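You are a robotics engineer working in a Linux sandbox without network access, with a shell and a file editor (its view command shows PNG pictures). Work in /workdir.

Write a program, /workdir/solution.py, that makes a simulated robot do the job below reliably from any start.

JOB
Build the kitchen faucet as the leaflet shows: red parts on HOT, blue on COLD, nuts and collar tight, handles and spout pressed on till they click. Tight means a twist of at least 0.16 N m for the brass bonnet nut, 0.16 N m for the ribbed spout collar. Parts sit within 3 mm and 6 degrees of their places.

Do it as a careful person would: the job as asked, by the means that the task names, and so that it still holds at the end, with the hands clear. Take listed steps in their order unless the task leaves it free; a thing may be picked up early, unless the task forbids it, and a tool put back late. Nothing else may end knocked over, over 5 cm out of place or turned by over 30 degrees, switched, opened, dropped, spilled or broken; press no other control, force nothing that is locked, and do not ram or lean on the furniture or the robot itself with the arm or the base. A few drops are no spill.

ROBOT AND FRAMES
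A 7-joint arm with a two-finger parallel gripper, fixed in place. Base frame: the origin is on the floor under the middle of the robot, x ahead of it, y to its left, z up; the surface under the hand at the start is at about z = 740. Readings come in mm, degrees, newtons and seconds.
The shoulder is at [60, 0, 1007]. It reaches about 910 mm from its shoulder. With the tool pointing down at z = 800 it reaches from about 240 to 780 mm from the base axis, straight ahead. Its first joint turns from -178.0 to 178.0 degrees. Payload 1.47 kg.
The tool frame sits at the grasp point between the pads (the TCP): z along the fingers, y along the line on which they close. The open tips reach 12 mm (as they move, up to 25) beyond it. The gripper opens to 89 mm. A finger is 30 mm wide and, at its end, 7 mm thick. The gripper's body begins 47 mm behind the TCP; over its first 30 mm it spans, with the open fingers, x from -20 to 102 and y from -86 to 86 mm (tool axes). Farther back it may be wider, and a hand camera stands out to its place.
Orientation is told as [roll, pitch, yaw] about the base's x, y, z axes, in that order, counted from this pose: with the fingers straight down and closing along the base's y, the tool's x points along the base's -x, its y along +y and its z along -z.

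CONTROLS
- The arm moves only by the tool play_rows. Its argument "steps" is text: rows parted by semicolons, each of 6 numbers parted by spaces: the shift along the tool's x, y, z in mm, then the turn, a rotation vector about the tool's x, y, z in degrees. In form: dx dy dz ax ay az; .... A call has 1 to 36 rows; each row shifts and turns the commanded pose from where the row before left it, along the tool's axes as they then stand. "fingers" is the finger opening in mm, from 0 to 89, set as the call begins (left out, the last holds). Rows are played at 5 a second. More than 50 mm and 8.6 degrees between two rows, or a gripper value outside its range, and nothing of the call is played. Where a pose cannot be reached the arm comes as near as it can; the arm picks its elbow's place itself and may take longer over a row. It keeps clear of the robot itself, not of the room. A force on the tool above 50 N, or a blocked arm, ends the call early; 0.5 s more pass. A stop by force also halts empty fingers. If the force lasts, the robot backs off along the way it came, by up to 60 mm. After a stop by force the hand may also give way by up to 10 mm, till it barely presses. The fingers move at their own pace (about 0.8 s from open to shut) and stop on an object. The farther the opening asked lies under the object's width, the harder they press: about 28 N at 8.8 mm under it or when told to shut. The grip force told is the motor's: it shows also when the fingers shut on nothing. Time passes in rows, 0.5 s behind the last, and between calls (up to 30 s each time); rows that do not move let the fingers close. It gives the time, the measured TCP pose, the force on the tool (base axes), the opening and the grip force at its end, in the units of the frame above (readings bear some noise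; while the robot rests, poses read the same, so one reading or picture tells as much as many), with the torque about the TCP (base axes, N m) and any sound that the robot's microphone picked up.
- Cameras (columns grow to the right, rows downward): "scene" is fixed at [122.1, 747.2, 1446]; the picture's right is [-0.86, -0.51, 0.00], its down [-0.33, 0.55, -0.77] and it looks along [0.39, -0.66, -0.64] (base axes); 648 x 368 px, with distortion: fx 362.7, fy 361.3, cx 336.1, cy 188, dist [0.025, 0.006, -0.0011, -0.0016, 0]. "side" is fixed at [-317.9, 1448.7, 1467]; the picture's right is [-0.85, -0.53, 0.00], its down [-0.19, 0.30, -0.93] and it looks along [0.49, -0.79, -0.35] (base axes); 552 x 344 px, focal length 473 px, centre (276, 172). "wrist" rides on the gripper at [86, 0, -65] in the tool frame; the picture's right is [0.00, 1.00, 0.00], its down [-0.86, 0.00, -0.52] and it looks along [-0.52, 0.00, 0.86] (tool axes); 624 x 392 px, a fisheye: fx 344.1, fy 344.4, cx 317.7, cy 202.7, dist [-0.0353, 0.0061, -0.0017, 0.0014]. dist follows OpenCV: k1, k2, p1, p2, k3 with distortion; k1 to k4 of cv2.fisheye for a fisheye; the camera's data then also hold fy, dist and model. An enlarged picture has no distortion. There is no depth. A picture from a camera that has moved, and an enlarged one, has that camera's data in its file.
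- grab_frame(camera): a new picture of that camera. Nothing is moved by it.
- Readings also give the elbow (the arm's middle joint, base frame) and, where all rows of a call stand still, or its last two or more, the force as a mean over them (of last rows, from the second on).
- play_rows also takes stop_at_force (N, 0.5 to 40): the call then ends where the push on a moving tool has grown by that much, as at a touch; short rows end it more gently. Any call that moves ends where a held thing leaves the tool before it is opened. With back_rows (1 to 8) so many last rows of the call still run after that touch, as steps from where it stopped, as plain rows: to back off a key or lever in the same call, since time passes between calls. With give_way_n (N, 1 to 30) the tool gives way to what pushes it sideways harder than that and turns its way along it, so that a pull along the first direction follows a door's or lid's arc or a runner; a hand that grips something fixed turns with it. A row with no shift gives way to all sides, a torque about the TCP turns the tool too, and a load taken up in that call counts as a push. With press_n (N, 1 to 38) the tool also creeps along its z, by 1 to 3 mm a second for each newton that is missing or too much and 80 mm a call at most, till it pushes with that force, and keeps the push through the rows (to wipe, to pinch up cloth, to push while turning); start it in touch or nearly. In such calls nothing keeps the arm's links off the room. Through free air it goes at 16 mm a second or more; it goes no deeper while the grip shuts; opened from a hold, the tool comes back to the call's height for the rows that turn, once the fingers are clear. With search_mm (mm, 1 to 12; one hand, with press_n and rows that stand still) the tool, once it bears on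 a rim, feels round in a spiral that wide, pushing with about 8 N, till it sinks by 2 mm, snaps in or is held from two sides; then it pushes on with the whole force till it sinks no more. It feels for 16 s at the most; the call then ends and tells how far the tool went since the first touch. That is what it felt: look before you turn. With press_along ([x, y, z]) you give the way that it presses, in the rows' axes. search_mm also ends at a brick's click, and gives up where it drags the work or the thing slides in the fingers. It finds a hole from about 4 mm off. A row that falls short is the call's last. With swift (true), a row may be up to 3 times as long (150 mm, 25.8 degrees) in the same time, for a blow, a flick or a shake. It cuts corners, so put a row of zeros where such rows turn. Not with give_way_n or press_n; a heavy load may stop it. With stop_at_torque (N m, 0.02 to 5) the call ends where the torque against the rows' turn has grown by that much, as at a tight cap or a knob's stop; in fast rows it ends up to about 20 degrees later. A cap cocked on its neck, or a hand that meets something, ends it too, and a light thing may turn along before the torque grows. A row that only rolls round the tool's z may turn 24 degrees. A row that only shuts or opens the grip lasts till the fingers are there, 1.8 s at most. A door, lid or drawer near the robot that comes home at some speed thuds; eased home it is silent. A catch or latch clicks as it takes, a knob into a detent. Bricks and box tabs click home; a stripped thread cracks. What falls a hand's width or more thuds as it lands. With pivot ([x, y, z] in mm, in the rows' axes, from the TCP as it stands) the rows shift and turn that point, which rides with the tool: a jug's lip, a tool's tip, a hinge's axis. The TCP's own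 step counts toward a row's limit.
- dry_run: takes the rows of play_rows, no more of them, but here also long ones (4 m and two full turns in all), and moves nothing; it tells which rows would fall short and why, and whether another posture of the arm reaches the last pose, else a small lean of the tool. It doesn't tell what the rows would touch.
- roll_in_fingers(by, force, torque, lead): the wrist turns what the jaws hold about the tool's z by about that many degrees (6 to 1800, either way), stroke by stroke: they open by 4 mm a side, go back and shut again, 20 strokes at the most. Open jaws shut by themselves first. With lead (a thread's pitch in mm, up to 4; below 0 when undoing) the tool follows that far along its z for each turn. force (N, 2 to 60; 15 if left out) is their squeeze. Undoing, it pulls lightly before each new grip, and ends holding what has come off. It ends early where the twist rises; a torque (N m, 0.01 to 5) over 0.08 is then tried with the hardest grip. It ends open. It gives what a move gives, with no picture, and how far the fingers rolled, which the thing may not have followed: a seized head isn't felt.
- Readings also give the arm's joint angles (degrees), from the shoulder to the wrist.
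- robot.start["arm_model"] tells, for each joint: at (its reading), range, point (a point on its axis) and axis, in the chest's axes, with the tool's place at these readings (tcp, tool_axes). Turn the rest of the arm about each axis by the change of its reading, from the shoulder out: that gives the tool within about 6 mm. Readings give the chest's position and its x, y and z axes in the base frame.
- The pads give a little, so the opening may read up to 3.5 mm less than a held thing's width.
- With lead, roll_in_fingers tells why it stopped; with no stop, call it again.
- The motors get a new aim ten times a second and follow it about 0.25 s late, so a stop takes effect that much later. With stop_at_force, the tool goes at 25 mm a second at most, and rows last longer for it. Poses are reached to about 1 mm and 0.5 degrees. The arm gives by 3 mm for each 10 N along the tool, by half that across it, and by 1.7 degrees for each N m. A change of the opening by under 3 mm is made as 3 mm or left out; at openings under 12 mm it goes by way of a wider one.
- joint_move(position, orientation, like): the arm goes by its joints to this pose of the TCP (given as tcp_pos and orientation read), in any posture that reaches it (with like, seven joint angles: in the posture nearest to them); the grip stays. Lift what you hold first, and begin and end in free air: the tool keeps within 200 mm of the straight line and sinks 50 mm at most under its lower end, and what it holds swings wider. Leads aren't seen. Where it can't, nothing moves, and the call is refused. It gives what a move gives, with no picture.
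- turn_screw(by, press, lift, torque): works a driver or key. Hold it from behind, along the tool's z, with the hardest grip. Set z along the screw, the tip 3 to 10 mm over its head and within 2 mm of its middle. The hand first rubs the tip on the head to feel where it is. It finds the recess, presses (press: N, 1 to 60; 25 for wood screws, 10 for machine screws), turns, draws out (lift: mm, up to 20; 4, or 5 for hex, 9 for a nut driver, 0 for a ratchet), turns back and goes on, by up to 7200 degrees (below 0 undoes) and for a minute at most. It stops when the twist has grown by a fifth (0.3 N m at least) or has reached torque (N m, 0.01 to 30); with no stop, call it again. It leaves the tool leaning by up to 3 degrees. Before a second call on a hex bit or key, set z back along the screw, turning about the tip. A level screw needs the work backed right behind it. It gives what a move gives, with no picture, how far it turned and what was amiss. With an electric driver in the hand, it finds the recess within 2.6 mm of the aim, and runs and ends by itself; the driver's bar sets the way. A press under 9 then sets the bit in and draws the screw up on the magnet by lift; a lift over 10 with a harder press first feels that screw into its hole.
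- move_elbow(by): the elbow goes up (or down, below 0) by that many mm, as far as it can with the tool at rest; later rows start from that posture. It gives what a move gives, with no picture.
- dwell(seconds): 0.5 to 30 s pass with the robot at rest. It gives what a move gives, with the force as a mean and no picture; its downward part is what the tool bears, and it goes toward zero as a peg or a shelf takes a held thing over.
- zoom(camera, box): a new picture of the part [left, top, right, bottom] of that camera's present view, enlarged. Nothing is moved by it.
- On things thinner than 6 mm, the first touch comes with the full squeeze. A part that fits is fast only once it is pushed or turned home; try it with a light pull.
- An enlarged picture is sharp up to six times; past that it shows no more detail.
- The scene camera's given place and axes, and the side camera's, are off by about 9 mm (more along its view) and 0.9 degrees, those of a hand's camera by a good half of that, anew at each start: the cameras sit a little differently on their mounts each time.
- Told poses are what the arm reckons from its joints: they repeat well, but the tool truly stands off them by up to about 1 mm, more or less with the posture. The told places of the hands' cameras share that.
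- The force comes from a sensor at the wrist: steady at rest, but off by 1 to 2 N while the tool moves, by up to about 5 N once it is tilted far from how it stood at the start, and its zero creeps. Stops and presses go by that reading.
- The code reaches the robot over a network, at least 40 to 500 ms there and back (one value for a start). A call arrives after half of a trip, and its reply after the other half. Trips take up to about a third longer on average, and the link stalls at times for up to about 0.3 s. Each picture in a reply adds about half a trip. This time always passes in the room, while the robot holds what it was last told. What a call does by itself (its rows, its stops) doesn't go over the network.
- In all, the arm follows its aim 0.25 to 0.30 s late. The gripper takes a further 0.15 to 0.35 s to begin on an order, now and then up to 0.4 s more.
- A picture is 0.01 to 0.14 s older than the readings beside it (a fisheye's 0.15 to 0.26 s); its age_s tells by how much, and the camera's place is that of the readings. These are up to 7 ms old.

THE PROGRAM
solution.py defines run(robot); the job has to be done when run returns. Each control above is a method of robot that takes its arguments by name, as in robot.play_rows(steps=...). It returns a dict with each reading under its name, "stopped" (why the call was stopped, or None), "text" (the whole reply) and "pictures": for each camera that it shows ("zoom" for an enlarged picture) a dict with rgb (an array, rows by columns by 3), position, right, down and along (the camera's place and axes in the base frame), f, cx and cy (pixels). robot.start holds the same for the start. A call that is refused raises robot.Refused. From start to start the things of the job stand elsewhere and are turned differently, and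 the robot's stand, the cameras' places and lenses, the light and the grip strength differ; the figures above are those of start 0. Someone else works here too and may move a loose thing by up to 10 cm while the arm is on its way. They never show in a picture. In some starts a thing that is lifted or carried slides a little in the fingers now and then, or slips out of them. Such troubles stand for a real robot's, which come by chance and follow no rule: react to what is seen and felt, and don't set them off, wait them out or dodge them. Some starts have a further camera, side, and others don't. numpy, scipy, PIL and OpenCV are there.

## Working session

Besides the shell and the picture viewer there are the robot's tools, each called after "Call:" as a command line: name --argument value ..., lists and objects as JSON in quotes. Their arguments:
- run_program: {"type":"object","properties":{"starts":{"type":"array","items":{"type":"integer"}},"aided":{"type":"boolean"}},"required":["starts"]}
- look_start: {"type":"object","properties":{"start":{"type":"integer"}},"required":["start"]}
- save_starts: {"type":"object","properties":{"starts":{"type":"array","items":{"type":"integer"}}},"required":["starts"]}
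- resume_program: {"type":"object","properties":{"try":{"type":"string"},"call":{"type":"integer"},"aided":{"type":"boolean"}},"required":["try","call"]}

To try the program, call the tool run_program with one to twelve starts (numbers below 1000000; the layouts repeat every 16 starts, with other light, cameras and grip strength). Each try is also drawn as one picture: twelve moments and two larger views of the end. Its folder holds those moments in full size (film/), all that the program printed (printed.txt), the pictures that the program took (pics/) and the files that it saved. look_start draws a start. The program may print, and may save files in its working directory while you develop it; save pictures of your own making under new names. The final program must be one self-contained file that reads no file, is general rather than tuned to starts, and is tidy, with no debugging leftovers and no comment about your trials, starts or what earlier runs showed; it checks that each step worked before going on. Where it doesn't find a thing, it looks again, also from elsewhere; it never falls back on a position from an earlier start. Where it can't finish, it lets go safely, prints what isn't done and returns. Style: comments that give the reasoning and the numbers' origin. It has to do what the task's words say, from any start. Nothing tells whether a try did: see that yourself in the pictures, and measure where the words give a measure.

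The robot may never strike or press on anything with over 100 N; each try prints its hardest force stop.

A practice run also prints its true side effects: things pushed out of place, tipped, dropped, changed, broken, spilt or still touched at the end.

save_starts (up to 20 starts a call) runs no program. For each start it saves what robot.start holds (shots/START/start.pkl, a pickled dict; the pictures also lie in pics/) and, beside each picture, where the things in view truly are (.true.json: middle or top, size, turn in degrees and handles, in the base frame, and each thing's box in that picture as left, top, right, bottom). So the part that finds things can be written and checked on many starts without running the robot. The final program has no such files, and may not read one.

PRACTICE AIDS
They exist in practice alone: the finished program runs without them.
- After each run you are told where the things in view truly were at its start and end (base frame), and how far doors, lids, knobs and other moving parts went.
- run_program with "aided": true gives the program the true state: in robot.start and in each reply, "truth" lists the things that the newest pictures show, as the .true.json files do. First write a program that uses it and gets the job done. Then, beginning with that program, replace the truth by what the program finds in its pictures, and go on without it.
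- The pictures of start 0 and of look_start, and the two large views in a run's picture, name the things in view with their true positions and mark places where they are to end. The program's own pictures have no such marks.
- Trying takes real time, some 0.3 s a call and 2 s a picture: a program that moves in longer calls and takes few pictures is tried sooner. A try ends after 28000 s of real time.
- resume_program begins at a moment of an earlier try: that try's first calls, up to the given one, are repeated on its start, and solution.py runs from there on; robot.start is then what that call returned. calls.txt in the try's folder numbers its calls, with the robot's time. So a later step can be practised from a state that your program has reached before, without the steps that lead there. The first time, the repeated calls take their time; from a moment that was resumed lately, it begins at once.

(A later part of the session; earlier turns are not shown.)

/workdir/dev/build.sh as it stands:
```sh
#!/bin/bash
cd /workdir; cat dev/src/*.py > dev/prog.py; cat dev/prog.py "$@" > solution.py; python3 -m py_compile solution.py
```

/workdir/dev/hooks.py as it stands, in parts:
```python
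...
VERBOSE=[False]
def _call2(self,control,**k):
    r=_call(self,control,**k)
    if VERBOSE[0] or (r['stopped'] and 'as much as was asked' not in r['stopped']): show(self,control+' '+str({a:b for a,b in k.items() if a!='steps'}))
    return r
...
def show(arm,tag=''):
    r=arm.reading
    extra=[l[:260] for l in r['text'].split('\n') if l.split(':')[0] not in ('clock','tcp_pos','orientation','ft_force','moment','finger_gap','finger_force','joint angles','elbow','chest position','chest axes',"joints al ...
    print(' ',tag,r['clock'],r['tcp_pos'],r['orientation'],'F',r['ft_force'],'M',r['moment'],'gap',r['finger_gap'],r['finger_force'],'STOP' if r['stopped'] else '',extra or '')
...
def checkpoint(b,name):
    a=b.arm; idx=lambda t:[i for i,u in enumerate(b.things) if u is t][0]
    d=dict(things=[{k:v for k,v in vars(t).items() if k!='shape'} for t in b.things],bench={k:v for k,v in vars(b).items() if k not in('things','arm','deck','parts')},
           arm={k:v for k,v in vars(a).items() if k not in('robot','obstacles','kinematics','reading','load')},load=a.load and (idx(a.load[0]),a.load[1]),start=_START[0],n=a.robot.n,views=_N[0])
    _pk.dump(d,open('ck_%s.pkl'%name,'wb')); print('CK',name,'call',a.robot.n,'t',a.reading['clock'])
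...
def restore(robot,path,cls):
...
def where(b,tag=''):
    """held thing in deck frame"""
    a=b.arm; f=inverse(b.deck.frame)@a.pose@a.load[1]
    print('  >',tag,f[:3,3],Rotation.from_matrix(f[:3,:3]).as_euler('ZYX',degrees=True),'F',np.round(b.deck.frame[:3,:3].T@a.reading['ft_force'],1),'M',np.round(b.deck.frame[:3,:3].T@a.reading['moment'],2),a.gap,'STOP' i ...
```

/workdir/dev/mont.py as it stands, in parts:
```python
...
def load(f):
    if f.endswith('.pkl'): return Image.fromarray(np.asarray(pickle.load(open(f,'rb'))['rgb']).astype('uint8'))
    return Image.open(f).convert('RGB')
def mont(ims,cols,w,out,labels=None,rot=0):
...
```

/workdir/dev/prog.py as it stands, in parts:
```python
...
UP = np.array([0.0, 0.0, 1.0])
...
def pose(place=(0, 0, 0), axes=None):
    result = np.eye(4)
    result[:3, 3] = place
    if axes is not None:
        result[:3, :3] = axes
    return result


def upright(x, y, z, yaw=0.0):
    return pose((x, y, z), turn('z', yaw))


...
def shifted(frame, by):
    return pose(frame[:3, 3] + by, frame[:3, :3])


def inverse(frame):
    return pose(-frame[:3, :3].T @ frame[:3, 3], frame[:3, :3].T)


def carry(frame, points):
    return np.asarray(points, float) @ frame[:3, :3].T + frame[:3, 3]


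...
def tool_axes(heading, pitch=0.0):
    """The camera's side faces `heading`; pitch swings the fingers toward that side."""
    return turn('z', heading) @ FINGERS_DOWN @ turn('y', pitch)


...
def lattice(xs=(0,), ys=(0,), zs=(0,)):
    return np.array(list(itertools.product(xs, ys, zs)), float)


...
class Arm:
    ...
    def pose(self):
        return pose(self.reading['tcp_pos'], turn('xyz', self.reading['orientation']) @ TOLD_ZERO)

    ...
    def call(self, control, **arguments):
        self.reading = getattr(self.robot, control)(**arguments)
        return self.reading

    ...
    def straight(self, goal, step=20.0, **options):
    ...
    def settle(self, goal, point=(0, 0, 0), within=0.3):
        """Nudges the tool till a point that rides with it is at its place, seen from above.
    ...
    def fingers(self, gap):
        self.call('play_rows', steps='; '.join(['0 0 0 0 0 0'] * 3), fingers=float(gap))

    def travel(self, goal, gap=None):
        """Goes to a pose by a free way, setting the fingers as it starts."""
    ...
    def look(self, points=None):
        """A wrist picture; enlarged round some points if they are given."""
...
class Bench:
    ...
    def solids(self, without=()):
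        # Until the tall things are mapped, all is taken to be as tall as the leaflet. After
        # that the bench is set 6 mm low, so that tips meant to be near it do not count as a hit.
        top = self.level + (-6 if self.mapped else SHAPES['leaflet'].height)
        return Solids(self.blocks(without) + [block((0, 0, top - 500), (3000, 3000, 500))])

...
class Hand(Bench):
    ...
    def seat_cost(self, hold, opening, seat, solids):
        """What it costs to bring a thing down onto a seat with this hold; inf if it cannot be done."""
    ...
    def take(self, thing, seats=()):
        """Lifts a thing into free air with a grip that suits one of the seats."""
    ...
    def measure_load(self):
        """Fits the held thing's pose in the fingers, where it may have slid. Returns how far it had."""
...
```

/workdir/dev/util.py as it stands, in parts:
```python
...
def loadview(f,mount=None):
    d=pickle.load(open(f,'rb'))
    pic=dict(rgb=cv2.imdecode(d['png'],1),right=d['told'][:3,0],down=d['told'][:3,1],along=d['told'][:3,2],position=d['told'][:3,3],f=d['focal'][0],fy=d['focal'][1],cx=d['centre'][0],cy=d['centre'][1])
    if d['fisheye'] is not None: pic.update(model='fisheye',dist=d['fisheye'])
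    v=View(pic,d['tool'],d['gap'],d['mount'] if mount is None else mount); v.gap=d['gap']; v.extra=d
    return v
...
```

```bash
cd /workdir; ls runs | tail -30; ls runs/016_start1 runs/016_start1/film | head -60; cat runs/016_start1/printed.txt; cat dev/mont.py; cat shots/1/pics/*scene*.true.json | head -c 3000
```

```text
002_start7
003_start11
005_start11
006_start11
007_start11
008_start11
009_start3
009_start7
010_start0
010_start1
010_start2
010_start3
010_start4
010_start5
010_start6
010_start7
011_start10
011_start11
011_start12
011_start13
011_start14
011_start15
011_start8
011_start9
012_start1
013_start1
014_start1
015_start1
016_start1
runs/016_start1:
calls.txt
ck_c1.pkl
ck_hover17.pkl
ck_hover23.pkl
ck_plate.pkl
film
film.png
h_17.pkl
h_23.pkl
pics
printed.txt
solution.py
view015.pkl
view016.pkl
view017.pkl
view018.pkl
view019.pkl
view020.pkl
view021.pkl
view022.pkl
view023.pkl
view024.pkl
view025.pkl

runs/016_start1/film:
00_90s.png
01_96s.png
02_102s.png
03_108s.png
04_114s.png
05_121s.png
06_136s.png
07_145s.png
08_153s.png
09_162s.png
10_171s.png
11_173s.png
    close plate 1.68 [-1.07  0.59  0.  ] (np.float64(1.2192963864746724), 0.1628071799467361)
  lifted 105.4 [306.9, 155.5, 844.3] [-0.2, 0.0, -94.6] F [0.3, 0.0, -1.5] M [0.0, 0.04, 0.0] gap 56.0 28.3  
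    in hand plate 1.52 [-0.04  0.42  0.31] [ 0.41  0.19 -0.03]
  > hover [-0.45 -0.61 39.2 ] [90.02 -0.3   0.  ] F [ 0.3 -0.2 -1.6] M [0.02 0.04 0.  ] 56.0  []
    in hand plate 0.54 [ 0.43 -0.13  0.41] [ 0.88 -0.17  0.11]
CK hover17 call 77 t 120.9
  > down [0.3  0.15 3.6 ] [89.82 -0.2  -0.1 ] F [-0.3 -0.3 -0.1] M [ 0.16 -0.02  0.05] 56.0 STOP []
  > rest [-0.7   0.15  3.8 ] [89.82 -0.2  -0.1 ] F [-0.3 -0.4  0.1] M [ 0.03 -0.02  0.01] 56.0  []
CK plate call 85 t 130.9
    close red cartridge 2.94 [-0.73 -2.11  0.  ] (np.float64(2.231834110527646), 2.9752576549214725e-19)
    close red cartridge 2.96 [-0.11  0.09  0.  ] (np.float64(0.14689775071608308), 1.1607468660193423e-19)
  lifted 151.9 [578.8, 53.2, 876.7] [-0.1, -9.8, -179.8] F [0.2, -0.1, -0.3] M [0.02, 0.03, -0.01] gap 15.7 27.9  
    in hand red cartridge 3.39 [-0.06 -1.01  0.1 ] [-0.34  0.02  0.18]
  > hover [ -0.09 101.39  37.31] [29.92  0.2  -0.1 ] F [ 0.2  0.  -0.2] M [-0.    0.02  0.01] 15.7  []
    in hand red cartridge 2.96 [ 0.24 -0.44  0.01] [-0.35  0.   -0.05]
CK hover23 call 108 t 162.9
  > down [  0.56 101.11  27.51] [29.93  0.2  -0.2 ] F [ 2.2  0.7 -6.3] M [ 0.07 -0.11  0.01] 15.7 STOP []
  > rest [  0.33 101.04  27.91] [29.92  0.3  -0.1 ] F [ 0.3 -0.1 -7.2] M [ 0.02 -0.01  0.01] 15.7  []
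CK c1 call 116 t 172.6
import sys,pickle,numpy as np
from PIL import Image,ImageDraw
def load(f):
    if f.endswith('.pkl'): return Image.fromarray(np.asarray(pickle.load(open(f,'rb'))['rgb']).astype('uint8'))
    return Image.open(f).convert('RGB')
def mont(ims,cols,w,out,labels=None,rot=0):
    ims=[(load(i) if isinstance(i,str) else (Image.fromarray(i) if isinstance(i,np.ndarray) else i)) for i in ims]
    ims=[i.rotate(rot).resize((w,int(i.size[1]*w/i.size[0])),Image.LANCZOS) for i in ims]
    h=max(i.size[1] for i in ims); rows=(len(ims)+cols-1)//cols
    M=Image.new('RGB',(w*cols,h*rows))
    for k,i in enumerate(ims):
        if labels: ImageDraw.Draw(i).text((3,3),str(labels[k]),fill=(255,255,0),stroke_width=1,stroke_fill=(0,0,0))
        M.paste(i,((k%cols)*w,(k//cols)*h))
    M.save(out)
if __name__=='__main__':
    cols,w,rot=map(int,sys.argv[1:4]); fs=sys.argv[4:]
    mont(fs,cols,w,'/tmp/a.png',[f.split('/')[-1] for f in fs],rot)
{"time_s": 0.0, "things": [{"name": "chrome deck plate", "centre": [307.0, 155.0, 746.0], "size": [256.0, 56.0, 12.0], "yaw": -95.0, "tilt": 0, "foot_top_z": [740.0, 752.0], "box": [282, 168, 313, 246]}, {"name": "red valve cartridge", "centre": [563.0, 53.0, 771.0], "size": [20.0, 20.0, 62.0], "yaw": -147.0, "tilt": 0, "foot_top_z": [740.0, 802.0], "box": [408, 195, 414, 210]}, {"name": "chrome bell cover", "centre": [347.0, 407.0, 758.0], "size": [49.0, 49.0, 36.0], "yaw": -123.0, "tilt": 0, "foot_top_z": [740.0, 776.0], "box": [285, 127, 303, 146]}, {"name": "blue valve cartridge", "centre": [353.0, -57.0, 771.0], "size": [20.0, 20.0, 62.0], "yaw": -41.0, "tilt": 0, "foot_top_z": [740.0, 802.0], "box": [330, 252, 340, 274]}, {"name": "chrome bell cover", "centre": [579.0, 471.0, 758.0], "size": [49.0, 49.0, 36.0], "yaw": -77.0, "tilt":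 0, "foot_top_z": [740.0, 776.0], "box": [357, 103, 373, 120]}, {"name": "brass bonnet nut", "centre": [273.0, 456.0, 747.0], "size": [34.0, 39.0, 15.0], "yaw": 19.0, "tilt": 0, "foot_top_z": [740.0, 755.0], "box": [260, 127, 274, 139]}, {"name": "brass bonnet nut", "centre": [584.0, 334.0, 747.0], "size": [34.0, 39.0, 15.0], "yaw": 41.0, "tilt": 0, "foot_top_z": [740.0, 755.0], "box": [375, 134, 386, 146]}, {"name": "red cross handle", "centre": [357.0, -187.0, 756.0], "size": [58.0, 58.0, 33.0], "yaw": -145.0, "tilt": 0, "foot_top_z": [740.0, 773.0], "box": [340, 306, 366, 331]}, {"name": "blue cross handle", "centre": [452.0, -189.0, 756.0], "size": [58.0, 58.0, 33.0], "yaw": 180.0, "tilt": 0, "foot_top_z": [740.0, 773.0], "box": [386, 293, 416, 322]}, {"name": "ribbed spout collar", "centre": [511.0, 405.0, 755.0], "size": [37.0, 38.0, 30.0], "yaw": -100.0, "tilt": 0, "foot_top_z": [740.0, 770.0], "box": [343, 119, 356, 136]}, {"name": "gooseneck spout", "centre": [510.0, -172.0, 847.0], "size": [27.0, 135.0, 216.0], "yaw": 0.0, "tilt": 2, "foot_top_z": [737.0, 957.0], "box": [408, 222, 454, 299]}, {"name": "steel panel cover", "centre": [385.0, 617.0, 764.0], "size": [236.0, 186.0, 24.0], "yaw": -90.0, "tilt": 0, "foot_top_z": [752.0, 776.0], "box": [261, 73, 331, 123]}, {"name": "green ground bar", "centre": [520.0, 590.0, 755.0], "size": [70.0, 14.0, 30.0], "yaw": -90.0, "tilt": 0, "foot_top_z": [740.0, 770.0], "box": [332, 84, 342, 104]}]}
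```

View /workdir/start0/pics/000_scene.png

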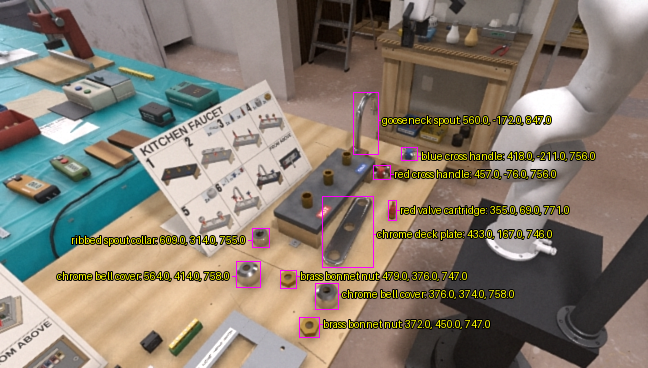

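```bash
cd /workdir; cat > dev/t3.py <<'E'
def run(robot):
    b=restore(robot,'/workdir/runs/016_start1/ck_hover23.pkl',Hand); a=b.arm
    def press(force,rows=15,search=None):
        o=dict(press_n=force,press_along=(a.pose[:3,:3].T@-UP).tolist())
        if search: o['search_mm']=search
        a.call('play_rows',steps='; '.join(['0 0 0 0 0 0']*rows),**o); show(a,'press %s'%force); where(b)
    def hover(t,y,z_entry,z_seat,yaws):
        seats=[b.deck.frame@upright(0,y,z_seat,w) for w in yaws]
        b.take(t,seats); show(a,'lifted')
        h,v=b.measure_load()
        sol=b.solids(); seat=min(seats,key=lambda s:b.seat_cost(inverse(a.load[1]),b.opening,s,sol))
        hover=shifted(seat,(z_entry-z_seat+4)*UP)
        a.travel(shifted(hover,20*UP)@inverse(a.load[1])); a.straight(hover@inverse(a.load[1]),stop_at_force=5)
        a.settle(hover@inverse(a.load[1]),a.load[1][:3,3]); where(b,'hover')
        h,v=b.measure_load(); checkpoint(b,'hover%d'%v.number)
    def leave():
        t=a.load[0]; t.frame=a.pose@a.load[1]; a.look(carry(t.frame,t.shape.skin)+lattice((-8,8),(-8,8),(-10,0))[:,None]); a.fingers(b.opening); a.load=None; a.straight(shifted(a.pose,60*UP)); a.look(carry(t.frame,t.shape.skin)+lattice((-8,8),(-8,8),(-10,0))[:,None])
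    press(8); press(12); press(16); press(22); press(30); press(2); leave()
    hover(b.parts[2],-101.6,33.4,7,range(0,360,30)); press(25,5,4); press(2); leave()
    hover(b.parts[3],101.6,69,24,range(0,360,60)); press(6,25); press(6,10);press(12,10); press(2); leave()
    checkpoint(b,'n1')
E
dev/build.sh dev/hooks.py dev/t3.py
```

```text
(no output)
```

Call:
resume_program --try "runs/016_start1" --call 108 --aided true

```text
start 1: the program ran to its end; ended at 307 s after 83 calls; force stops 0; side effects: none; picture: runs/017_start1/film.png
truly, at the start (base frame, mm): chrome deck plate middle [307.0, 155.0, 746.0], turned -95.0 degrees; red valve cartridge middle [563.0, 53.0, 771.0], turned -147.0 degrees; chrome bell cover middle [347.0, 407.0, 758.0], turned -123.0 degrees; blue valve cartridge middle [353.0, -57.0, 771.0], turned -41.0 degrees; chrome bell cover middle [579.0, 471.0, 758.0], turned -77.0 degrees; brass bonnet nut middle [273.0, 456.0, 747.0], turned 19.0 degrees; brass bonnet nut middle [584.0, 334.0, 747.0], turned 41.0 degrees; red cross handle middle [357.0, -187.0, 756.0], turned -145.0 degrees; blue cross handle middle [452.0, -189.0, 756.0], turned 180.0 degrees; ribbed spout collar middle [511.0, 405.0, 755.0], turned -100.0 degrees; gooseneck spout middle [510.0, -172.0, 847.0], turned 0.0 degrees; steel panel cover middle [385.0, 617.0, 764.0], turned -90.0 degrees; green ground bar middle [520.0, 590.0, 755.0], turned -90.0 degrees
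truly, at the end (base frame, mm): chrome deck plate middle [480.0, 110.0, 826.0], turned -90.0 degrees; red valve cartridge middle [480.0, 212.0, 869.0], turned -115.0 degrees; chrome bell cover middle [347.0, 407.0, 758.0], turned -123.0 degrees; blue valve cartridge middle [481.0, 9.0, 859.0], turned -39.0 degrees; chrome bell cover middle [579.0, 471.0, 758.0], turned -77.0 degrees; brass bonnet nut middle [273.0, 456.0, 747.0], turned 19.0 degrees; brass bonnet nut middle [480.0, 213.0, 862.0], turned 30.0 degrees; red cross handle middle [357.0, -187.0, 756.0], turned -145.0 degrees; blue cross handle middle [452.0, -189.0, 756.0], turned 180.0 degrees; ribbed spout collar middle [511.0, 405.0, 755.0], turned -100.0 degrees; gooseneck spout middle [510.0, -172.0, 847.0], turned 0.0 degrees; faucet leaflet middle [737.0, 53.0, 873.0], turned -83.0 degrees; green ground bar middle [520.0, 590.0, 755.0], turned -90.0 degrees
611866, 0.9999969538288952], 'search_mm': 4} 239.4 [481.7, 8.3, 879.4] [0.2, 0.5, 179.3] F [-0.4, -0.3, 0.8] M [0.04, 0.03, -0.06] gap 15.9 27.3 STOP ['mean force: [0.48, -0.98, 11.24]', 'the tool went since the first touch: [0.3, -1.0, -24.6]', 'stopped in row 5: it sank and bears again, or is held from two sides; the commanded pose is now the measured one']
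  press 25 239.4 [481.7, 8.3, 879.4] [0.2, 0.5, 179.3] F [-0.4, -0.3, 0.8] M [0.04, 0.03, -0.06] gap 15.9 27.3 STOP ['mean force: [0.48, -0.98, 11.24]', 'the tool went since the first touch: [0.3, -1.0, -24.6]', 'stopped in row 5: it sank and bears again, or is held from two sides; the commanded pose is now the measured one']
  >  [   1.19 -103.05    4.9 ] [-0.6 -0.5 -0.3] F [-0.4 -0.3  0.8] M [ 0.04  0.03 -0.06] 15.9 STOP []
  press 2 243.1 [481.7, 8.3, 879.4] [0.2, 0.5, 179.3] F [0.7, 0.0, 0.5] M [-0.05, 0.1, -0.01] gap 15.9 28.2  ['mean force: [0.11, -0.02, 1.45]']
  >  [   1.19 -103.05    4.9 ] [-0.6 -0.5 -0.3] F [0.7 0.  0.5] M [-0.05  0.1  -0.01] 15.9  []
    close nut 2.11 [-0.32 -1.92  0.  ] (np.float64(1.9446658923488633), 0.16597833085473201)
  lifted 270.0 [584.2, 334.9, 847.0] [0.3, -0.2, -168.4] F [0.9, 0.1, -0.5] M [-0.02, 0.12, 0.0] gap 33.9 27.7  
    in hand nut 1.4 [-0.96 -0.71  0.88] [ 0.24 -0.55 -0.28]
  > hover [  0.21 101.73  73.  ] [ 0.07 -0.2   0.3 ] F [ 0.9  0.3 -0.4] M [-0.04  0.13  0.  ] 33.9  []
    in hand nut 1.49 [-1.43 -0.91  1.03] [ 0.24 -0.51 -0.34]
CK hover34 call 181 t 285.3
  press 6 291.3 [481.3, 212.6, 897.2] [-0.3, 0.9, -179.9] F [0.3, -1.0, 5.2] M [-0.04, 0.05, 0.0] gap 33.9 27.0  ['mean force: [0.48, -0.64, 3.52]']
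  >  [  0.74 101.57  50.1 ] [-0.03 -0.5   0.4 ] F [ 0.3 -1.   5.2] M [-0.04  0.05  0.  ] 33.9  []
  press 6 294.0 [481.4, 212.7, 897.2] [-0.3, 0.9, -179.9] F [0.4, -0.9, 5.2] M [-0.04, 0.06, 0.0] gap 33.9 27.4  ['mean force: [0.32, -1.07, 5.48]']
  >  [  0.84 101.67  50.1 ] [-0.03 -0.5   0.4 ] F [ 0.4 -0.9  5.2] M [-0.04  0.06  0.  ] 33.9  []
  press 12 296.7 [481.2, 212.3, 880.9] [-0.1, 0.7, -179.9] F [-1.7, -2.3, 11.0] M [-0.17, 0.27, 0.0] gap 33.9 28.0  ['mean force: [-0.03, -1.1, 6.73]']
  >  [  0.55 101.18  33.8 ] [-0.03 -0.3   0.2 ] F [-1.7 -2.3 11. ] M [-0.17  0.27  0.  ] 33.9  []
  press 2 300.4 [480.6, 212.3, 881.1] [-0.2, 0.6, -179.8] F [0.9, 0.2, 2.5] M [-0.07, 0.15, 0.0] gap 33.9 27.7  ['mean force: [0.89, -0.09, 2.21]']
  >  [ -0.09 101.23  34.  ] [ 0.07 -0.2   0.3 ] F [0.9 0.2 2.5] M [-0.07  0.15  0.  ] 33.9  []
CK n1 call 191 t 306.3
```

```bash
cd /workdir; cut -c1-330 runs/017_start1/printed.txt | head -32; cd dev; python3 - <<'E'
from util import *
d='/workdir/runs/017_start1/'
fs=sorted(glob.glob(d+'view*.pkl')); print(fs)
mont([loadview(f).rgb for f in fs],5,300,'/tmp/a.png',[f[-7:-4] for f in fs],180)
E
```

```text
  press 8 167.2 [482.7, 212.9, 902.8] [0.2, -10.1, -150.1] F [-1.0, -1.6, 7.6] M [-0.1, 0.06, 0.02] gap 15.7 27.9  ['mean force: [-0.86, -1.36, 6.2]']
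  >  [  1.01 100.93  25.51] [29.75  0.2  -0.3 ] F [-1.  -1.6  7.6] M [-0.1   0.06  0.02] 15.7  []
  press 12 170.9 [482.8, 213.0, 899.4] [0.2, -10.1, -150.1] F [-2.7, -2.5, 11.4] M [-0.16, 0.14, 0.02] gap 15.7 27.5  ['mean force: [-2.36, -2.3, 10.45]']
  >  [  1.11 101.03  22.11] [29.75  0.2  -0.3 ] F [-2.7 -2.5 11.4] M [-0.16  0.14  0.02] 15.7  []
  press 16 174.6 [484.4, 213.9, 898.1] [0.1, -9.8, -150.1] F [-1.7, -2.0, 15.4] M [-0.14, 0.14, 0.0] gap 15.7 27.9  ['mean force: [-2.09, -2.16, 14.84]']
  >  [  2.91 102.16  20.8 ] [29.73 -0.1  -0.2 ] F [-1.7 -2.  15.4] M [-0.14  0.14  0.  ] 15.7  []
  press 22 178.3 [484.4, 214.1, 892.1] [0.1, -9.7, -150.1] F [-5.0, -3.5, 21.4] M [-0.16, 0.17, 0.01] gap 15.7 28.6  ['mean force: [-4.08, -3.05, 19.73]']
  >  [  3.   102.41  14.8 ] [29.73 -0.2  -0.2 ] F [-5.  -3.5 21.4] M [-0.16  0.17  0.01] 15.7  []
  press 30 182.0 [484.4, 214.0, 890.3] [0.1, -9.4, -150.1] F [-6.5, -4.0, 28.5] M [-0.16, 0.13, 0.03] gap 15.7 28.2  ['mean force: [-6.58, -4.1, 28.53]']
  >  [  3.25 102.46  12.99] [29.73 -0.5  -0.2 ] F [-6.5 -4.  28.5] M [-0.16  0.13  0.03] 15.7  []
  press 2 185.7 [484.4, 214.1, 890.2] [0.2, -9.6, -150.1] F [4.3, 1.2, 0.6] M [0.03, -0.13, 0.02] gap 15.7 27.6  ['mean force: [3.09, 0.6, 2.78]']
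  >  [  3.13 102.37  12.9 ] [29.75 -0.3  -0.29] F [4.3 1.2 0.6] M [ 0.03 -0.13  0.02] 15.7  []
    close blue cartridge 3.2 [-1.65 -1.52  0.  ] (np.float64(2.2441569421650653), 2.9752576549214725e-19)
    close blue cartridge 3.05 [ 0.   -0.06  0.  ] (np.float64(0.058995169791536295), 1.1607468660193423e-19)
  lifted 213.7 [353.8, -56.1, 875.2] [0.0, -0.1, 179.9] F [0.3, 0.2, -0.5] M [-0.03, 0.04, 0.0] gap 15.9 27.9  
    in hand blue cartridge 3.06 [-0.25 -1.04  0.04] [-1.71  0.08 -0.18]
  > hover [  -0.57 -101.07   37.4 ] [0.1 0.1 0. ] F [ 0.6  0.1 -0.4] M [-0.02  0.08 -0.01] 15.9  []
    in hand blue cartridge 2.64 [ 0.05 -0.83 -0.01] [-1.48  0.14 -0.14]
CK hover29 call 148 t 229.1
  play_rows {'press_n': 25, 'press_along': [0.0017453283658983088, 0.001745325707611866, 0.9999969538288952], 'search_mm': 4} 239.4 [481.7, 8.3, 879.4] [0.2, 0.5, 179.3] F [-0.4, -0.3, 0.8] M [0.04, 0.03, -0.06] gap 15.9 27.3 STOP ['mean force: [0.48, -0.98, 11.24]', 'the tool went since the first touch: [0.3, -1.0, -24.6]', 'st
  press 25 239.4 [481.7, 8.3, 879.4] [0.2, 0.5, 179.3] F [-0.4, -0.3, 0.8] M [0.04, 0.03, -0.06] gap 15.9 27.3 STOP ['mean force: [0.48, -0.98, 11.24]', 'the tool went since the first touch: [0.3, -1.0, -24.6]', 'stopped in row 5: it sank and bears again, or is held from two sides; the commanded pose is now the measured one']
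  >  [   1.19 -103.05    4.9 ] [-0.6 -0.5 -0.3] F [-0.4 -0.3  0.8] M [ 0.04  0.03 -0.06] 15.9 STOP []
  press 2 243.1 [481.7, 8.3, 879.4] [0.2, 0.5, 179.3] F [0.7, 0.0, 0.5] M [-0.05, 0.1, -0.01] gap 15.9 28.2  ['mean force: [0.11, -0.02, 1.45]']
  >  [   1.19 -103.05    4.9 ] [-0.6 -0.5 -0.3] F [0.7 0.  0.5] M [-0.05  0.1  -0.01] 15.9  []
    close nut 2.11 [-0.32 -1.92  0.  ] (np.float64(1.9446658923488633), 0.16597833085473201)
  lifted 270.0 [584.2, 334.9, 847.0] [0.3, -0.2, -168.4] F [0.9, 0.1, -0.5] M [-0.02, 0.12, 0.0] gap 33.9 27.7  
    in hand nut 1.4 [-0.96 -0.71  0.88] [ 0.24 -0.55 -0.28]
  > hover [  0.21 101.73  73.  ] [ 0.07 -0.2   0.3 ] F [ 0.9  0.3 -0.4] M [-0.04  0.13  0.  ] 33.9  []
    in hand nut 1.49 [-1.43 -0.91  1.03] [ 0.24 -0.51 -0.34]
CK hover34 call 181 t 285.3
  press 6 291.3 [481.3, 212.6, 897.2] [-0.3, 0.9, -179.9] F [0.3, -1.0, 5.2] M [-0.04, 0.05, 0.0] gap 33.9 27.0  ['mean force: [0.48, -0.64, 3.52]']
  >  [  0.74 101.57  50.1 ] [-0.03 -0.5   0.4 ] F [ 0.3 -1.   5.2] M [-0.04  0.05  0.  ] 33.9  []
['/workdir/runs/017_start1/view024.pkl', '/workdir/runs/017_start1/view025.pkl', '/workdir/runs/017_start1/view026.pkl', '/workdir/runs/017_start1/view027.pkl', '/workdir/runs/017_start1/view028.pkl', '/workdir/runs/017_start1/view029.pkl', '/workdir/runs/017_start1/view030.pkl', '/workdir/runs/017_start1/view031.pkl', '/workdir/runs/017_start1/view032.pkl', '/workdir/runs/017_start1/view033.pkl', '/workdir/runs/017_start1/view034.pkl', '/workdir/runs/017_start1/view035.pkl', '/workdir/runs/017_start1/view036.pkl']
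```

View /tmp/a.png

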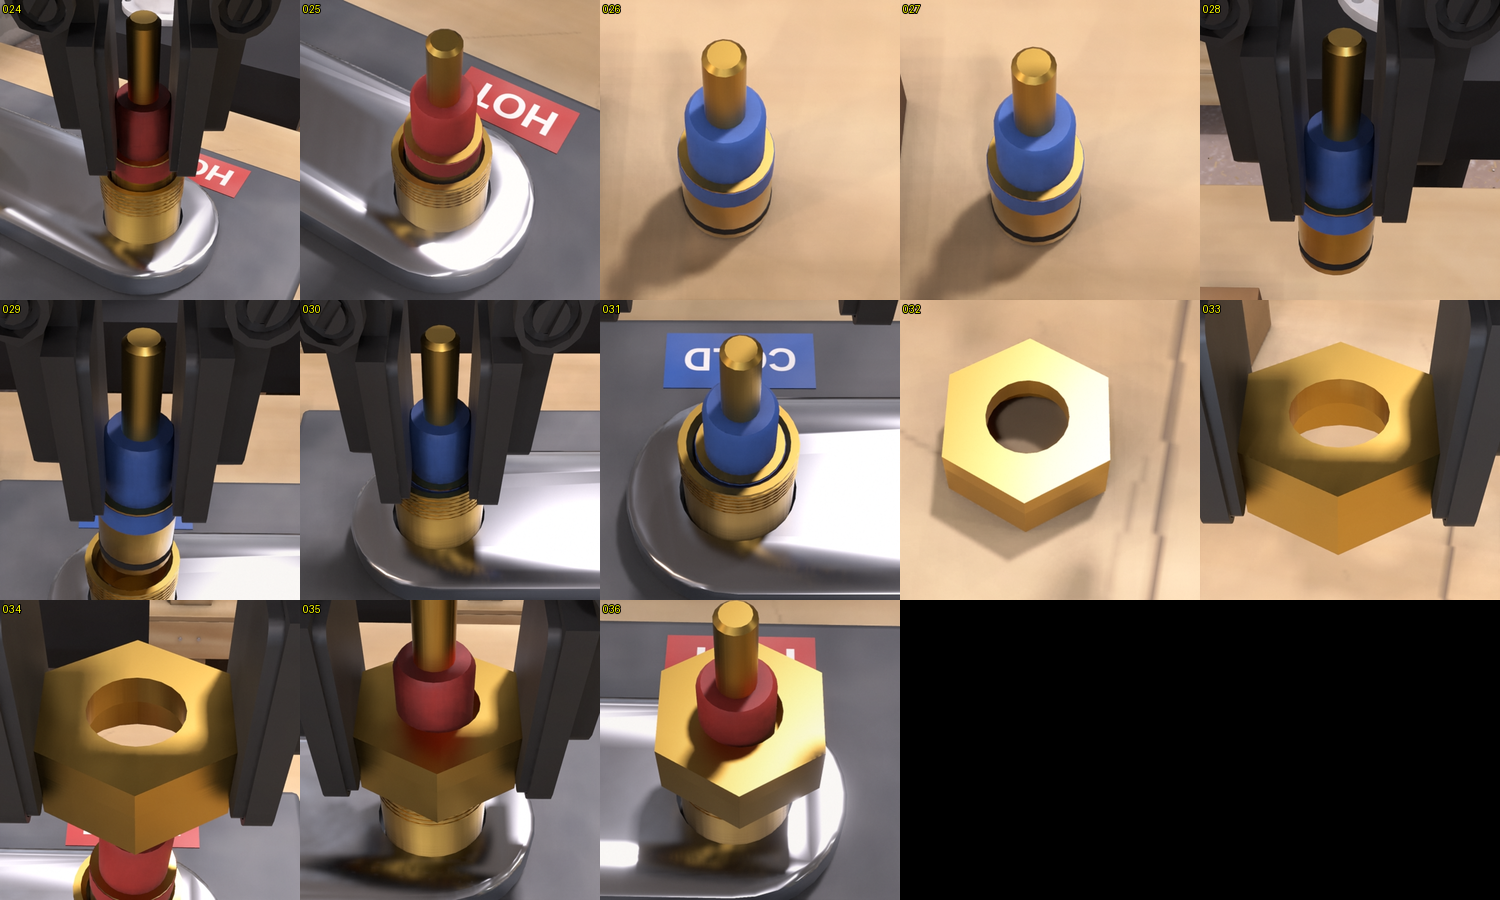

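```bash
cd /workdir; python3 - <<'E'
s=open('dev/hooks.py').read()
s=s.replace("show(self,control+' '+str({a:b for a,b in k.items() if a!='steps'}))","show(self,control+' '+str({a:b for a,b in k.items() if a not in('steps','press_along')}))")
s=s.replace("if VERBOSE[0] or (r['stopped'] and 'as much as was asked' not in r['stopped']):","if VERBOSE[0] or (r['stopped'] and 'as much as was asked' not in r['stopped'] and 'press_n' not in k):")
open('dev/hooks.py','w').write(s)
E
cat > dev/x.py <<'E'
class X(Hand):
    def press(b,force,rows=15,search=None,**o):
        a=b.arm; o.update(press_n=force,press_along=(a.pose[:3,:3].T@-UP).tolist())
        if search: o['search_mm']=search
        a.call('play_rows',steps='; '.join(['0 0 0 0 0 0']*rows),**o); show(a,'press %s'%force)
        if a.load: where(b)
    def hover(b,t,y,z_entry,z_seat,yaws):
        a=b.arm
        seats=[b.deck.frame@upright(0,y,z_seat,w) for w in yaws]
        b.take(t,seats)
        h,v=b.measure_load()
        sol=b.solids(); seat=min(seats,key=lambda s:b.seat_cost(inverse(a.load[1]),b.opening,s,sol))
        hover=shifted(seat,(z_entry-z_seat+4)*UP)
        a.travel(shifted(hover,20*UP)@inverse(a.load[1])); a.straight(hover@inverse(a.load[1]),stop_at_force=5)
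        a.settle(hover@inverse(a.load[1]),a.load[1][:3,3]); where(b,'hover')
        h,v=b.measure_load(); checkpoint(b,'hover%d'%v.number)
    def leave(b):
        a=b.arm
        t=a.load[0]; t.frame=a.pose@a.load[1]; a.look(carry(t.frame,t.shape.skin)+lattice((-8,8),(-8,8),(-10,0))[:,None]); a.fingers(b.opening); a.load=None; a.straight(shifted(a.pose,60*UP)); a.look(carry(t.frame,t.shape.skin)+lattice((-8,8),(-8,8),(-10,0))[:,None])
    def roll(b,**k):
        b.arm.call('roll_in_fingers',**k); show(b.arm,'roll %s'%k)
E
cat > dev/t3.py <<'E'
def run(robot):
    b=restore(robot,'/workdir/runs/016_start1/ck_hover23.pkl',X); a=b.arm
    b.press(25,5,4); b.leave()
    b.hover(b.parts[2],-101.6,33.4,8,range(0,360,30)); b.press(15,5,4); b.leave()
    b.hover(b.parts[3],101.6,70,24,range(0,360,60)); b.press(8,5,4); checkpoint(b,'nuton')
    b.roll(by=120,lead=1.5,torque=0.25); 
    b.roll(by=360,lead=1.5,torque=0.25); 
    b.roll(by=1800,lead=1.5,torque=0.25); 
    b.leave()
    checkpoint(b,'n1')
E
dev/build.sh dev/hooks.py dev/x.py dev/t3.py
```

```text
(no output)
```

Call:
resume_program --try "runs/016_start1" --call 108 --aided true

```text
start 1: the program ran to its end; ended at 394 s after 80 calls; force stops 0; side effects: none; picture: runs/018_start1/film.png
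truly, at the start (base frame, mm): chrome deck plate middle [307.0, 155.0, 746.0], turned -95.0 degrees; red valve cartridge middle [563.0, 53.0, 771.0], turned -147.0 degrees; chrome bell cover middle [347.0, 407.0, 758.0], turned -123.0 degrees; blue valve cartridge middle [353.0, -57.0, 771.0], turned -41.0 degrees; chrome bell cover middle [579.0, 471.0, 758.0], turned -77.0 degrees; brass bonnet nut middle [273.0, 456.0, 747.0], turned 19.0 degrees; brass bonnet nut middle [584.0, 334.0, 747.0], turned 41.0 degrees; red cross handle middle [357.0, -187.0, 756.0], turned -145.0 degrees; blue cross handle middle [452.0, -189.0, 756.0], turned 180.0 degrees; ribbed spout collar middle [511.0, 405.0, 755.0], turned -100.0 degrees; gooseneck spout middle [510.0, -172.0, 847.0], turned 0.0 degrees; steel panel cover middle [385.0, 617.0, 764.0], turned -90.0 degrees; green ground bar middle [520.0, 590.0, 755.0], turned -90.0 degrees
truly, at the end (base frame, mm): chrome deck plate middle [480.0, 110.0, 826.0], turned -90.0 degrees; red valve cartridge middle [480.0, 211.0, 868.0], turned -116.0 degrees; chrome bell cover middle [347.0, 407.0, 758.0], turned -123.0 degrees; blue valve cartridge middle [482.0, 6.0, 876.0], turned -35.0 degrees; chrome bell cover middle [579.0, 471.0, 758.0], turned -77.0 degrees; brass bonnet nut middle [273.0, 456.0, 747.0], turned 19.0 degrees; brass bonnet nut middle [479.0, 211.0, 861.0], turned 79.0 degrees; red cross handle middle [357.0, -187.0, 756.0], turned -145.0 degrees; blue cross handle middle [452.0, -189.0, 756.0], turned 180.0 degrees; ribbed spout collar middle [511.0, 405.0, 755.0], turned -100.0 degrees; gooseneck spout middle [510.0, -172.0, 847.0], turned 0.0 degrees; faucet leaflet middle [737.0, 53.0, 873.0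], turned -83.0 degrees; green ground bar middle [520.0, 590.0, 755.0], turned -90.0 degrees
.9  []
    close blue cartridge 3.16 [-1.5  -1.38  0.  ] (np.float64(2.039509108245281), 2.9752576549214725e-19)
    close blue cartridge 3.13 [-0.21 -0.26  0.  ] (np.float64(0.33569380060436005), 1.1607468660193423e-19)
    in hand blue cartridge 3.1 [ 0.13 -0.81 -0.49] [-1.33 -0.27 -1.05]
  > hover [  -0.64 -101.76   37.9 ] [-0.  0. -0.] F [ 0.6  0.3 -0.4] M [-0.04  0.07  0.  ] 15.9  []
    in hand blue cartridge 2.66 [-0.15 -0.93  0.11] [-1.49  0.11 -0.29]
CK hover29 call 145 t 225.9
  press 15 236.3 [481.5, 5.0, 898.1] [-2.9, 1.2, 178.8] F [1.1, 0.5, 0.0] M [0.03, 0.11, -0.01] gap 15.7 28.4 STOP ['mean force: [0.0, -0.2, 6.92]', 'the tool went since the first touch: [0.8, -4.5, -6.2]', 'stopped in row 5: it sank and bears again, or is held from two sides; the commanded pose is now the measured one']
  >  [   2.15 -103.48   23.58] [-1.09 -1.01  3.  ] F [1.1 0.5 0. ] M [ 0.03  0.11 -0.01] 15.7 STOP []
    close nut 2.11 [-0.37 -2.02  0.  ] (np.float64(2.055136703700766), 0.16835725197514104)
    close nut 2.11 [0.08 0.07 0.  ] (np.float64(0.10515109230386893), 0.05277185984641848)
    in hand nut 1.38 [-1.53 -0.56  1.  ] [ 0.22 -0.6  -0.19]
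  > hover [  0.49 101.33  73.9 ] [ 0.01 -0.2   0.  ] F [ 0.6  0.  -0.4] M [-0.01  0.07  0.  ] 33.9  []
    in hand nut 1.43 [-1.61 -0.74  0.9 ] [ 0.17 -0.65 -0.21]
CK hover35 call 178 t 277.4
  press 8 288.7 [483.8, 211.8, 880.7] [0.1, -0.7, -179.9] F [0.4, -0.5, 0.7] M [-0.06, 0.1, -0.01] gap 33.9 27.7 STOP ['mean force: [-0.12, -0.5, 5.65]', 'the tool went since the first touch: [1.4, -1.2, -19.1]', 'stopped in row 5: it sank and bears again, or is held from two sides; the commanded pose is now the measured one']
  >  [  2.34 100.59  34.01] [-0.09  0.8  -0.3 ] F [ 0.4 -0.5  0.7] M [-0.06  0.1  -0.01] 33.9 STOP []
CK nuton call 179 t 288.7
  roll {'by': 120, 'lead': 1.5, 'torque': 0.25} 296.7 [481.4, 210.8, 880.8] [0.5, 0.4, 60.2] F [0.8, 0.2, 0.1] M [-0.03, 0.11, -0.01] gap 51.3 0.0  ['mean force: [0.81, 0.04, 0.03]', 'fingers rolled: 120.0', 'strokes: 2']
  roll {'by': 360, 'lead': 1.5, 'torque': 0.25} 325.7 [480.9, 209.6, 883.6] [0.4, 0.4, 59.9] F [0.6, 0.3, -0.2] M [-0.04, 0.08, 0.01] gap 51.6 0.1  ['mean force: [0.64, 0.3, -0.14]', 'fingers rolled: 360.0', 'strokes: 3']
  roll {'by': 1800, 'lead': 1.5, 'torque': 0.25} 388.6 [479.8, 210.5, 887.4] [0.5, 0.3, 49.5] F [0.7, 0.4, -0.5] M [-0.07, 0.1, 0.01] gap 51.3 0.1  ['mean force: [0.67, 0.32, -0.38]', 'fingers rolled: 910.0', 'strokes: 6']
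CK n1 call 188 t 393.9
```

```bash
cd /workdir; cut -c1-400 runs/018_start1/printed.txt | head -3; cd dev; python3 - <<'E'
from util import *
d='/workdir/runs/018_start1/'
fs=[d+'view%03d.pkl'%n for n in (24,25,29,30,31,35,36,37)]
mont([loadview(f).rgb for f in fs],4,380,'/tmp/a.png',[f[-7:-4] for f in fs],180)
E
```

```text
  press 25 181.0 [482.2, 211.1, 893.0] [0.0, -9.7, -151.9] F [1.7, 1.1, 7.6] M [0.04, 0.02, 0.03] gap 15.9 28.1  ['mean force: [0.12, 0.05, 7.15]', 'the tool went since the first touch: [-0.4, -1.8, -10.2]']
  >  [ 0.74 99.52 15.7 ] [27.92 -0.2  -0.1 ] F [1.7 1.1 7.6] M [0.04 0.02 0.03] 15.9  []
    close blue cartridge 3.16 [-1.5  -1.38  0.  ] (np.float64(2.039509108245281), 2.9752576549214725e-19)
```

View /tmp/a.png

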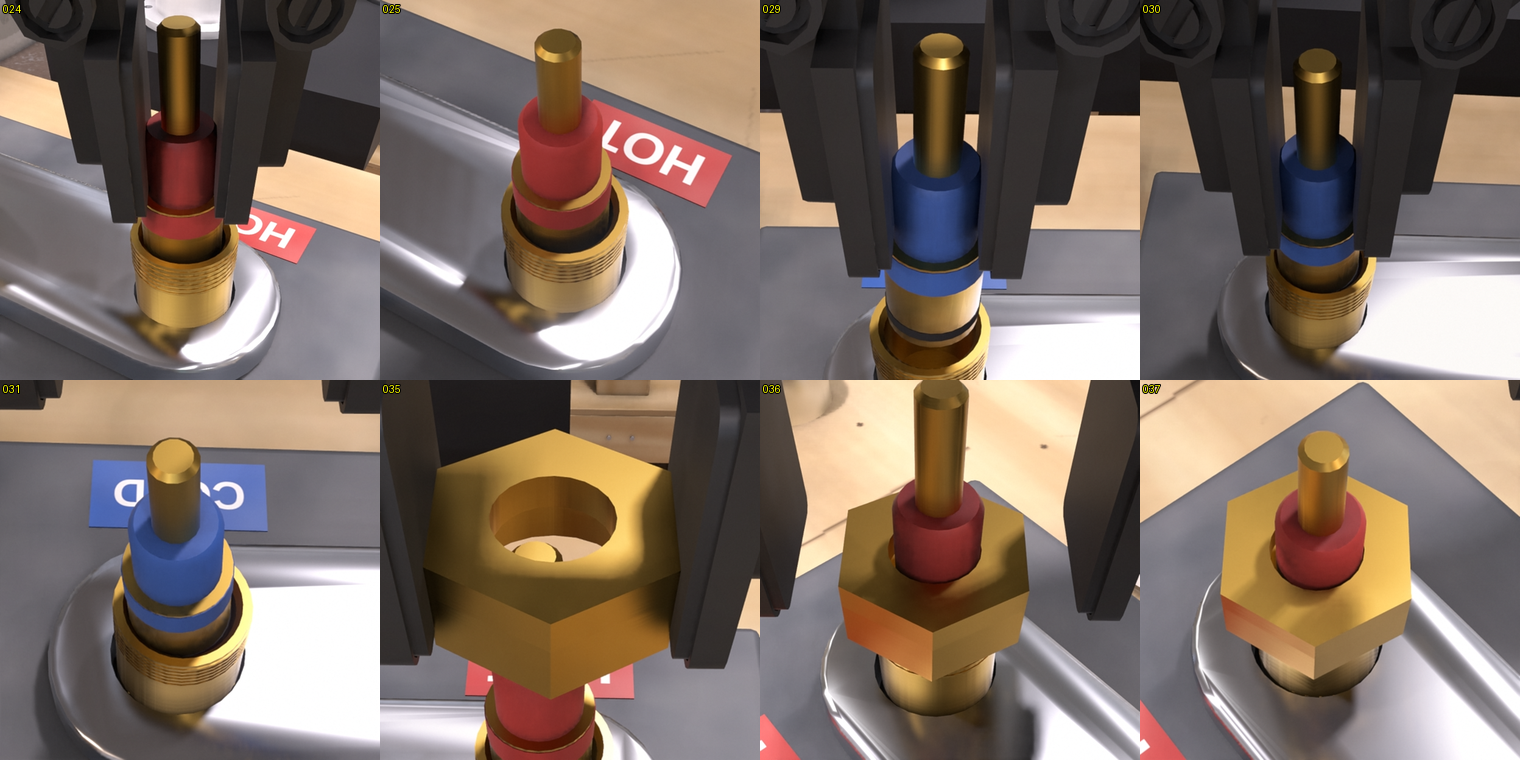

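```bash
cd /workdir; cat > dev/t3.py <<'E'
def run(robot):
    b=restore(robot,'/workdir/runs/016_start1/ck_c1.pkl',X); a=b.arm
    D=b.deck.frame
    ax=D[:3,:3]@tool_axes(0)
    top=lambda z: pose(carry(D,(0,101.6,z+25)),ax)
    a.straight(shifted(a.pose,30*UP)); a.straight(top(110),fingers=0.0); a.straight(top(93),stop_at_force=4); a.settle(top(93))
    a.look(carry(D,lattice((-15,15),(85,118),(20,95))))
    z=93
    for k in range(34):
        a.straight(shifted(top(0),(carry(inverse(D),a.pose[:3,3])[2]-25)*UP) ) if 0 else None
        a.call('play_rows',steps='0 0 1;0 0 0 ;0 0 0'.replace(';',' 0 0 0;')+' 0 0 0')
        print(np.round(carry(inverse(D),a.pose[:3,3])-(0,0,25+62),1),a.reading['ft_force'],a.reading['moment'],[l for l in a.reading['text'].split('\n') if 'sound' in l or 'heard' in l])
        if a.reading['ft_force'][2]>40: break
    a.look(carry(D,lattice((-15,15),(85,118),(20,95))))
    a.straight(shifted(a.pose,30*UP))
    a.look(carry(D,lattice((-15,15),(85,118),(20,95))))
E
dev/build.sh dev/hooks.py dev/x.py dev/t3.py
```

```text
(no output)
```

Call:
resume_program --try "runs/016_start1" --call 116 --aided true

```text
start 1: the program ran to its end; ended at 234 s after 52 calls; force stops 0; side effects: none; picture: runs/019_start1/film.png
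truly, at the start (base frame, mm): chrome deck plate middle [307.0, 155.0, 746.0], turned -95.0 degrees; red valve cartridge middle [563.0, 53.0, 771.0], turned -147.0 degrees; chrome bell cover middle [347.0, 407.0, 758.0], turned -123.0 degrees; blue valve cartridge middle [353.0, -57.0, 771.0], turned -41.0 degrees; chrome bell cover middle [579.0, 471.0, 758.0], turned -77.0 degrees; brass bonnet nut middle [273.0, 456.0, 747.0], turned 19.0 degrees; brass bonnet nut middle [584.0, 334.0, 747.0], turned 41.0 degrees; red cross handle middle [357.0, -187.0, 756.0], turned -145.0 degrees; blue cross handle middle [452.0, -189.0, 756.0], turned 180.0 degrees; ribbed spout collar middle [511.0, 405.0, 755.0], turned -100.0 degrees; gooseneck spout middle [510.0, -172.0, 847.0], turned 0.0 degrees; steel panel cover middle [385.0, 617.0, 764.0], turned -90.0 degrees; green ground bar middle [520.0, 590.0, 755.0], turned -90.0 degrees
truly, at the end (base frame, mm): chrome deck plate middle [480.0, 110.0, 826.0], turned -90.0 degrees; red valve cartridge middle [481.0, 212.0, 865.0], turned -116.0 degrees; chrome bell cover middle [347.0, 407.0, 758.0], turned -123.0 degrees; blue valve cartridge middle [353.0, -57.0, 771.0], turned -41.0 degrees; chrome bell cover middle [579.0, 471.0, 758.0], turned -77.0 degrees; brass bonnet nut middle [273.0, 456.0, 747.0], turned 19.0 degrees; brass bonnet nut middle [584.0, 334.0, 747.0], turned 41.0 degrees; red cross handle middle [357.0, -187.0, 756.0], turned -145.0 degrees; blue cross handle middle [452.0, -189.0, 756.0], turned 180.0 degrees; ribbed spout collar middle [511.0, 405.0, 755.0], turned -100.0 degrees; gooseneck spout middle [510.0, -172.0, 847.0], turned 0.0 degrees; faucet leaflet middle [737.0, 53.0, 873.0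], turned -83.0 degrees; green ground bar middle [520.0, 590.0, 755.0], turned -90.0 degrees
[  0.2 101.4  29.7] [0.1, 0.1, 0.3] [-0.01, 0.02, 0.0] []
[  0.4 101.3  28.8] [0.2, 0.1, 0.3] [-0.02, 0.02, 0.0] []
[  0.1 101.3  27.8] [0.3, 0.1, 0.1] [-0.03, 0.04, 0.01] []
[  0.  101.4  26.6] [0.2, 0.1, 0.2] [-0.02, 0.03, 0.0] []
[  0.2 101.4  25.8] [0.5, 0.2, 0.3] [-0.04, 0.07, 0.01] []
[  0.2 101.5  24.9] [0.4, 0.0, 0.1] [-0.01, 0.05, 0.0] []
[  0.3 101.4  24.1] [0.6, 0.3, 0.7] [-0.03, 0.05, 0.01] []
[  0.3 101.4  24. ] [-0.1, 0.1, 2.6] [-0.07, 0.05, -0.01] []
[  0.5 101.4  24. ] [-0.6, -0.3, 4.2] [-0.05, 0.05, 0.0] []
[  0.8 101.7  23.7] [-0.6, -0.4, 5.6] [-0.06, 0.06, 0.0] []
[  0.9 101.7  23.7] [0.7, 0.4, 6.5] [-0.04, 0.04, 0.0] []
[  0.9 101.7  23.7] [-0.1, 0.0, 8.3] [-0.05, 0.06, 0.0] []
[  1.3 101.8  23.6] [-0.6, -0.2, 9.9] [-0.08, 0.06, 0.0] []
[  2.  101.9  23.8] [-0.3, -0.2, 11.2] [-0.08, 0.04, 0.0] []
[  2.3 102.3  23.7] [0.5, -0.3, 12.3] [-0.08, 0.04, 0.02] []
[  2.5 102.2  23.4] [0.5, 0.0, 13.5] [-0.05, 0.02, 0.01] []
[  2.6 102.1  23.1] [0.5, 0.0, 13.6] [-0.06, 0.03, 0.01] []
[  3.  101.9  21.6] [0.8, 0.0, 13.4] [-0.06, 0.05, 0.0] []
[  2.7 103.1  20.5] [0.7, 0.1, 13.7] [-0.06, 0.04, 0.01] []
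[  3.2 103.1  19.5] [0.8, 0.3, 13.6] [-0.07, 0.04, 0.01] []
[  2.5 102.3  17.8] [0.3, 0.1, 12.4] [-0.07, 0.05, 0.01] []
[  2.9 102.3  17.7] [0.2, -0.2, 13.9] [-0.07, 0.08, 0.01] []
[  2.7 102.7  16.7] [0.9, -0.2, 13.8] [-0.04, 0.05, 0.01] []
[  3.5 102.8  15.2] [0.7, 0.1, 13.5] [-0.04, 0.06, 0.0] []
[  3.3 103.   15.1] [1.2, -0.2, 13.7] [-0.06, 0.05, 0.02] []
[  3.3 103.   15. ] [0.6, -0.6, 15.4] [-0.1, 0.07, 0.01] []
[  3.3 103.   14.9] [-0.2, -1.0, 17.3] [-0.12, 0.09, 0.01] []
[  3.3 103.1  14.8] [-1.1, -1.4, 19.1] [-0.13, 0.12, 0.02] []
[  3.2 103.2  14.7] [-1.7, -1.6, 21.1] [-0.15, 0.14, 0.01] []
[  3.  102.7  14.7] [-3.6, -1.0, 22.6] [-0.13, 0.21, 0.02] []
[  2.9 102.9  14.5] [-3.6, -2.4, 24.4] [-0.17, 0.21, 0.0] []
[  2.8 102.9  14.2] [-5.2, -1.7, 26.2] [-0.15, 0.25, 0.01] []
[  3. 103.  14.] [-6.5, -3.2, 26.7] [-0.18, 0.25, 0.02] []
[  2.8 103.2  13.8] [-7.2, -3.6, 28.5] [-0.19, 0.3, 0.01] []
```

```bash
cd /workdir; cat > dev/t3.py <<'E'
def run(robot):
    b=restore(robot,'/workdir/runs/016_start1/ck_hover23.pkl',X); a=b.arm
    a.straight(shifted(a.pose,-45*UP),step=3,stop_at_force=28,give_way_n=1.5); show(a,'gw'); where(b)
    a.call('dwell',seconds=.5); where(b)
    b.leave()
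    b.hover(b.parts[2],-101.6,33.4,8,range(0,360,30))
    try:
        b.press(25,20,give_way_n=1.5)
    except Exception as e: print(e)
    b.leave()
    checkpoint(b,'c2')
E
dev/build.sh dev/hooks.py dev/x.py dev/t3.py
```

```text
(no output)
```

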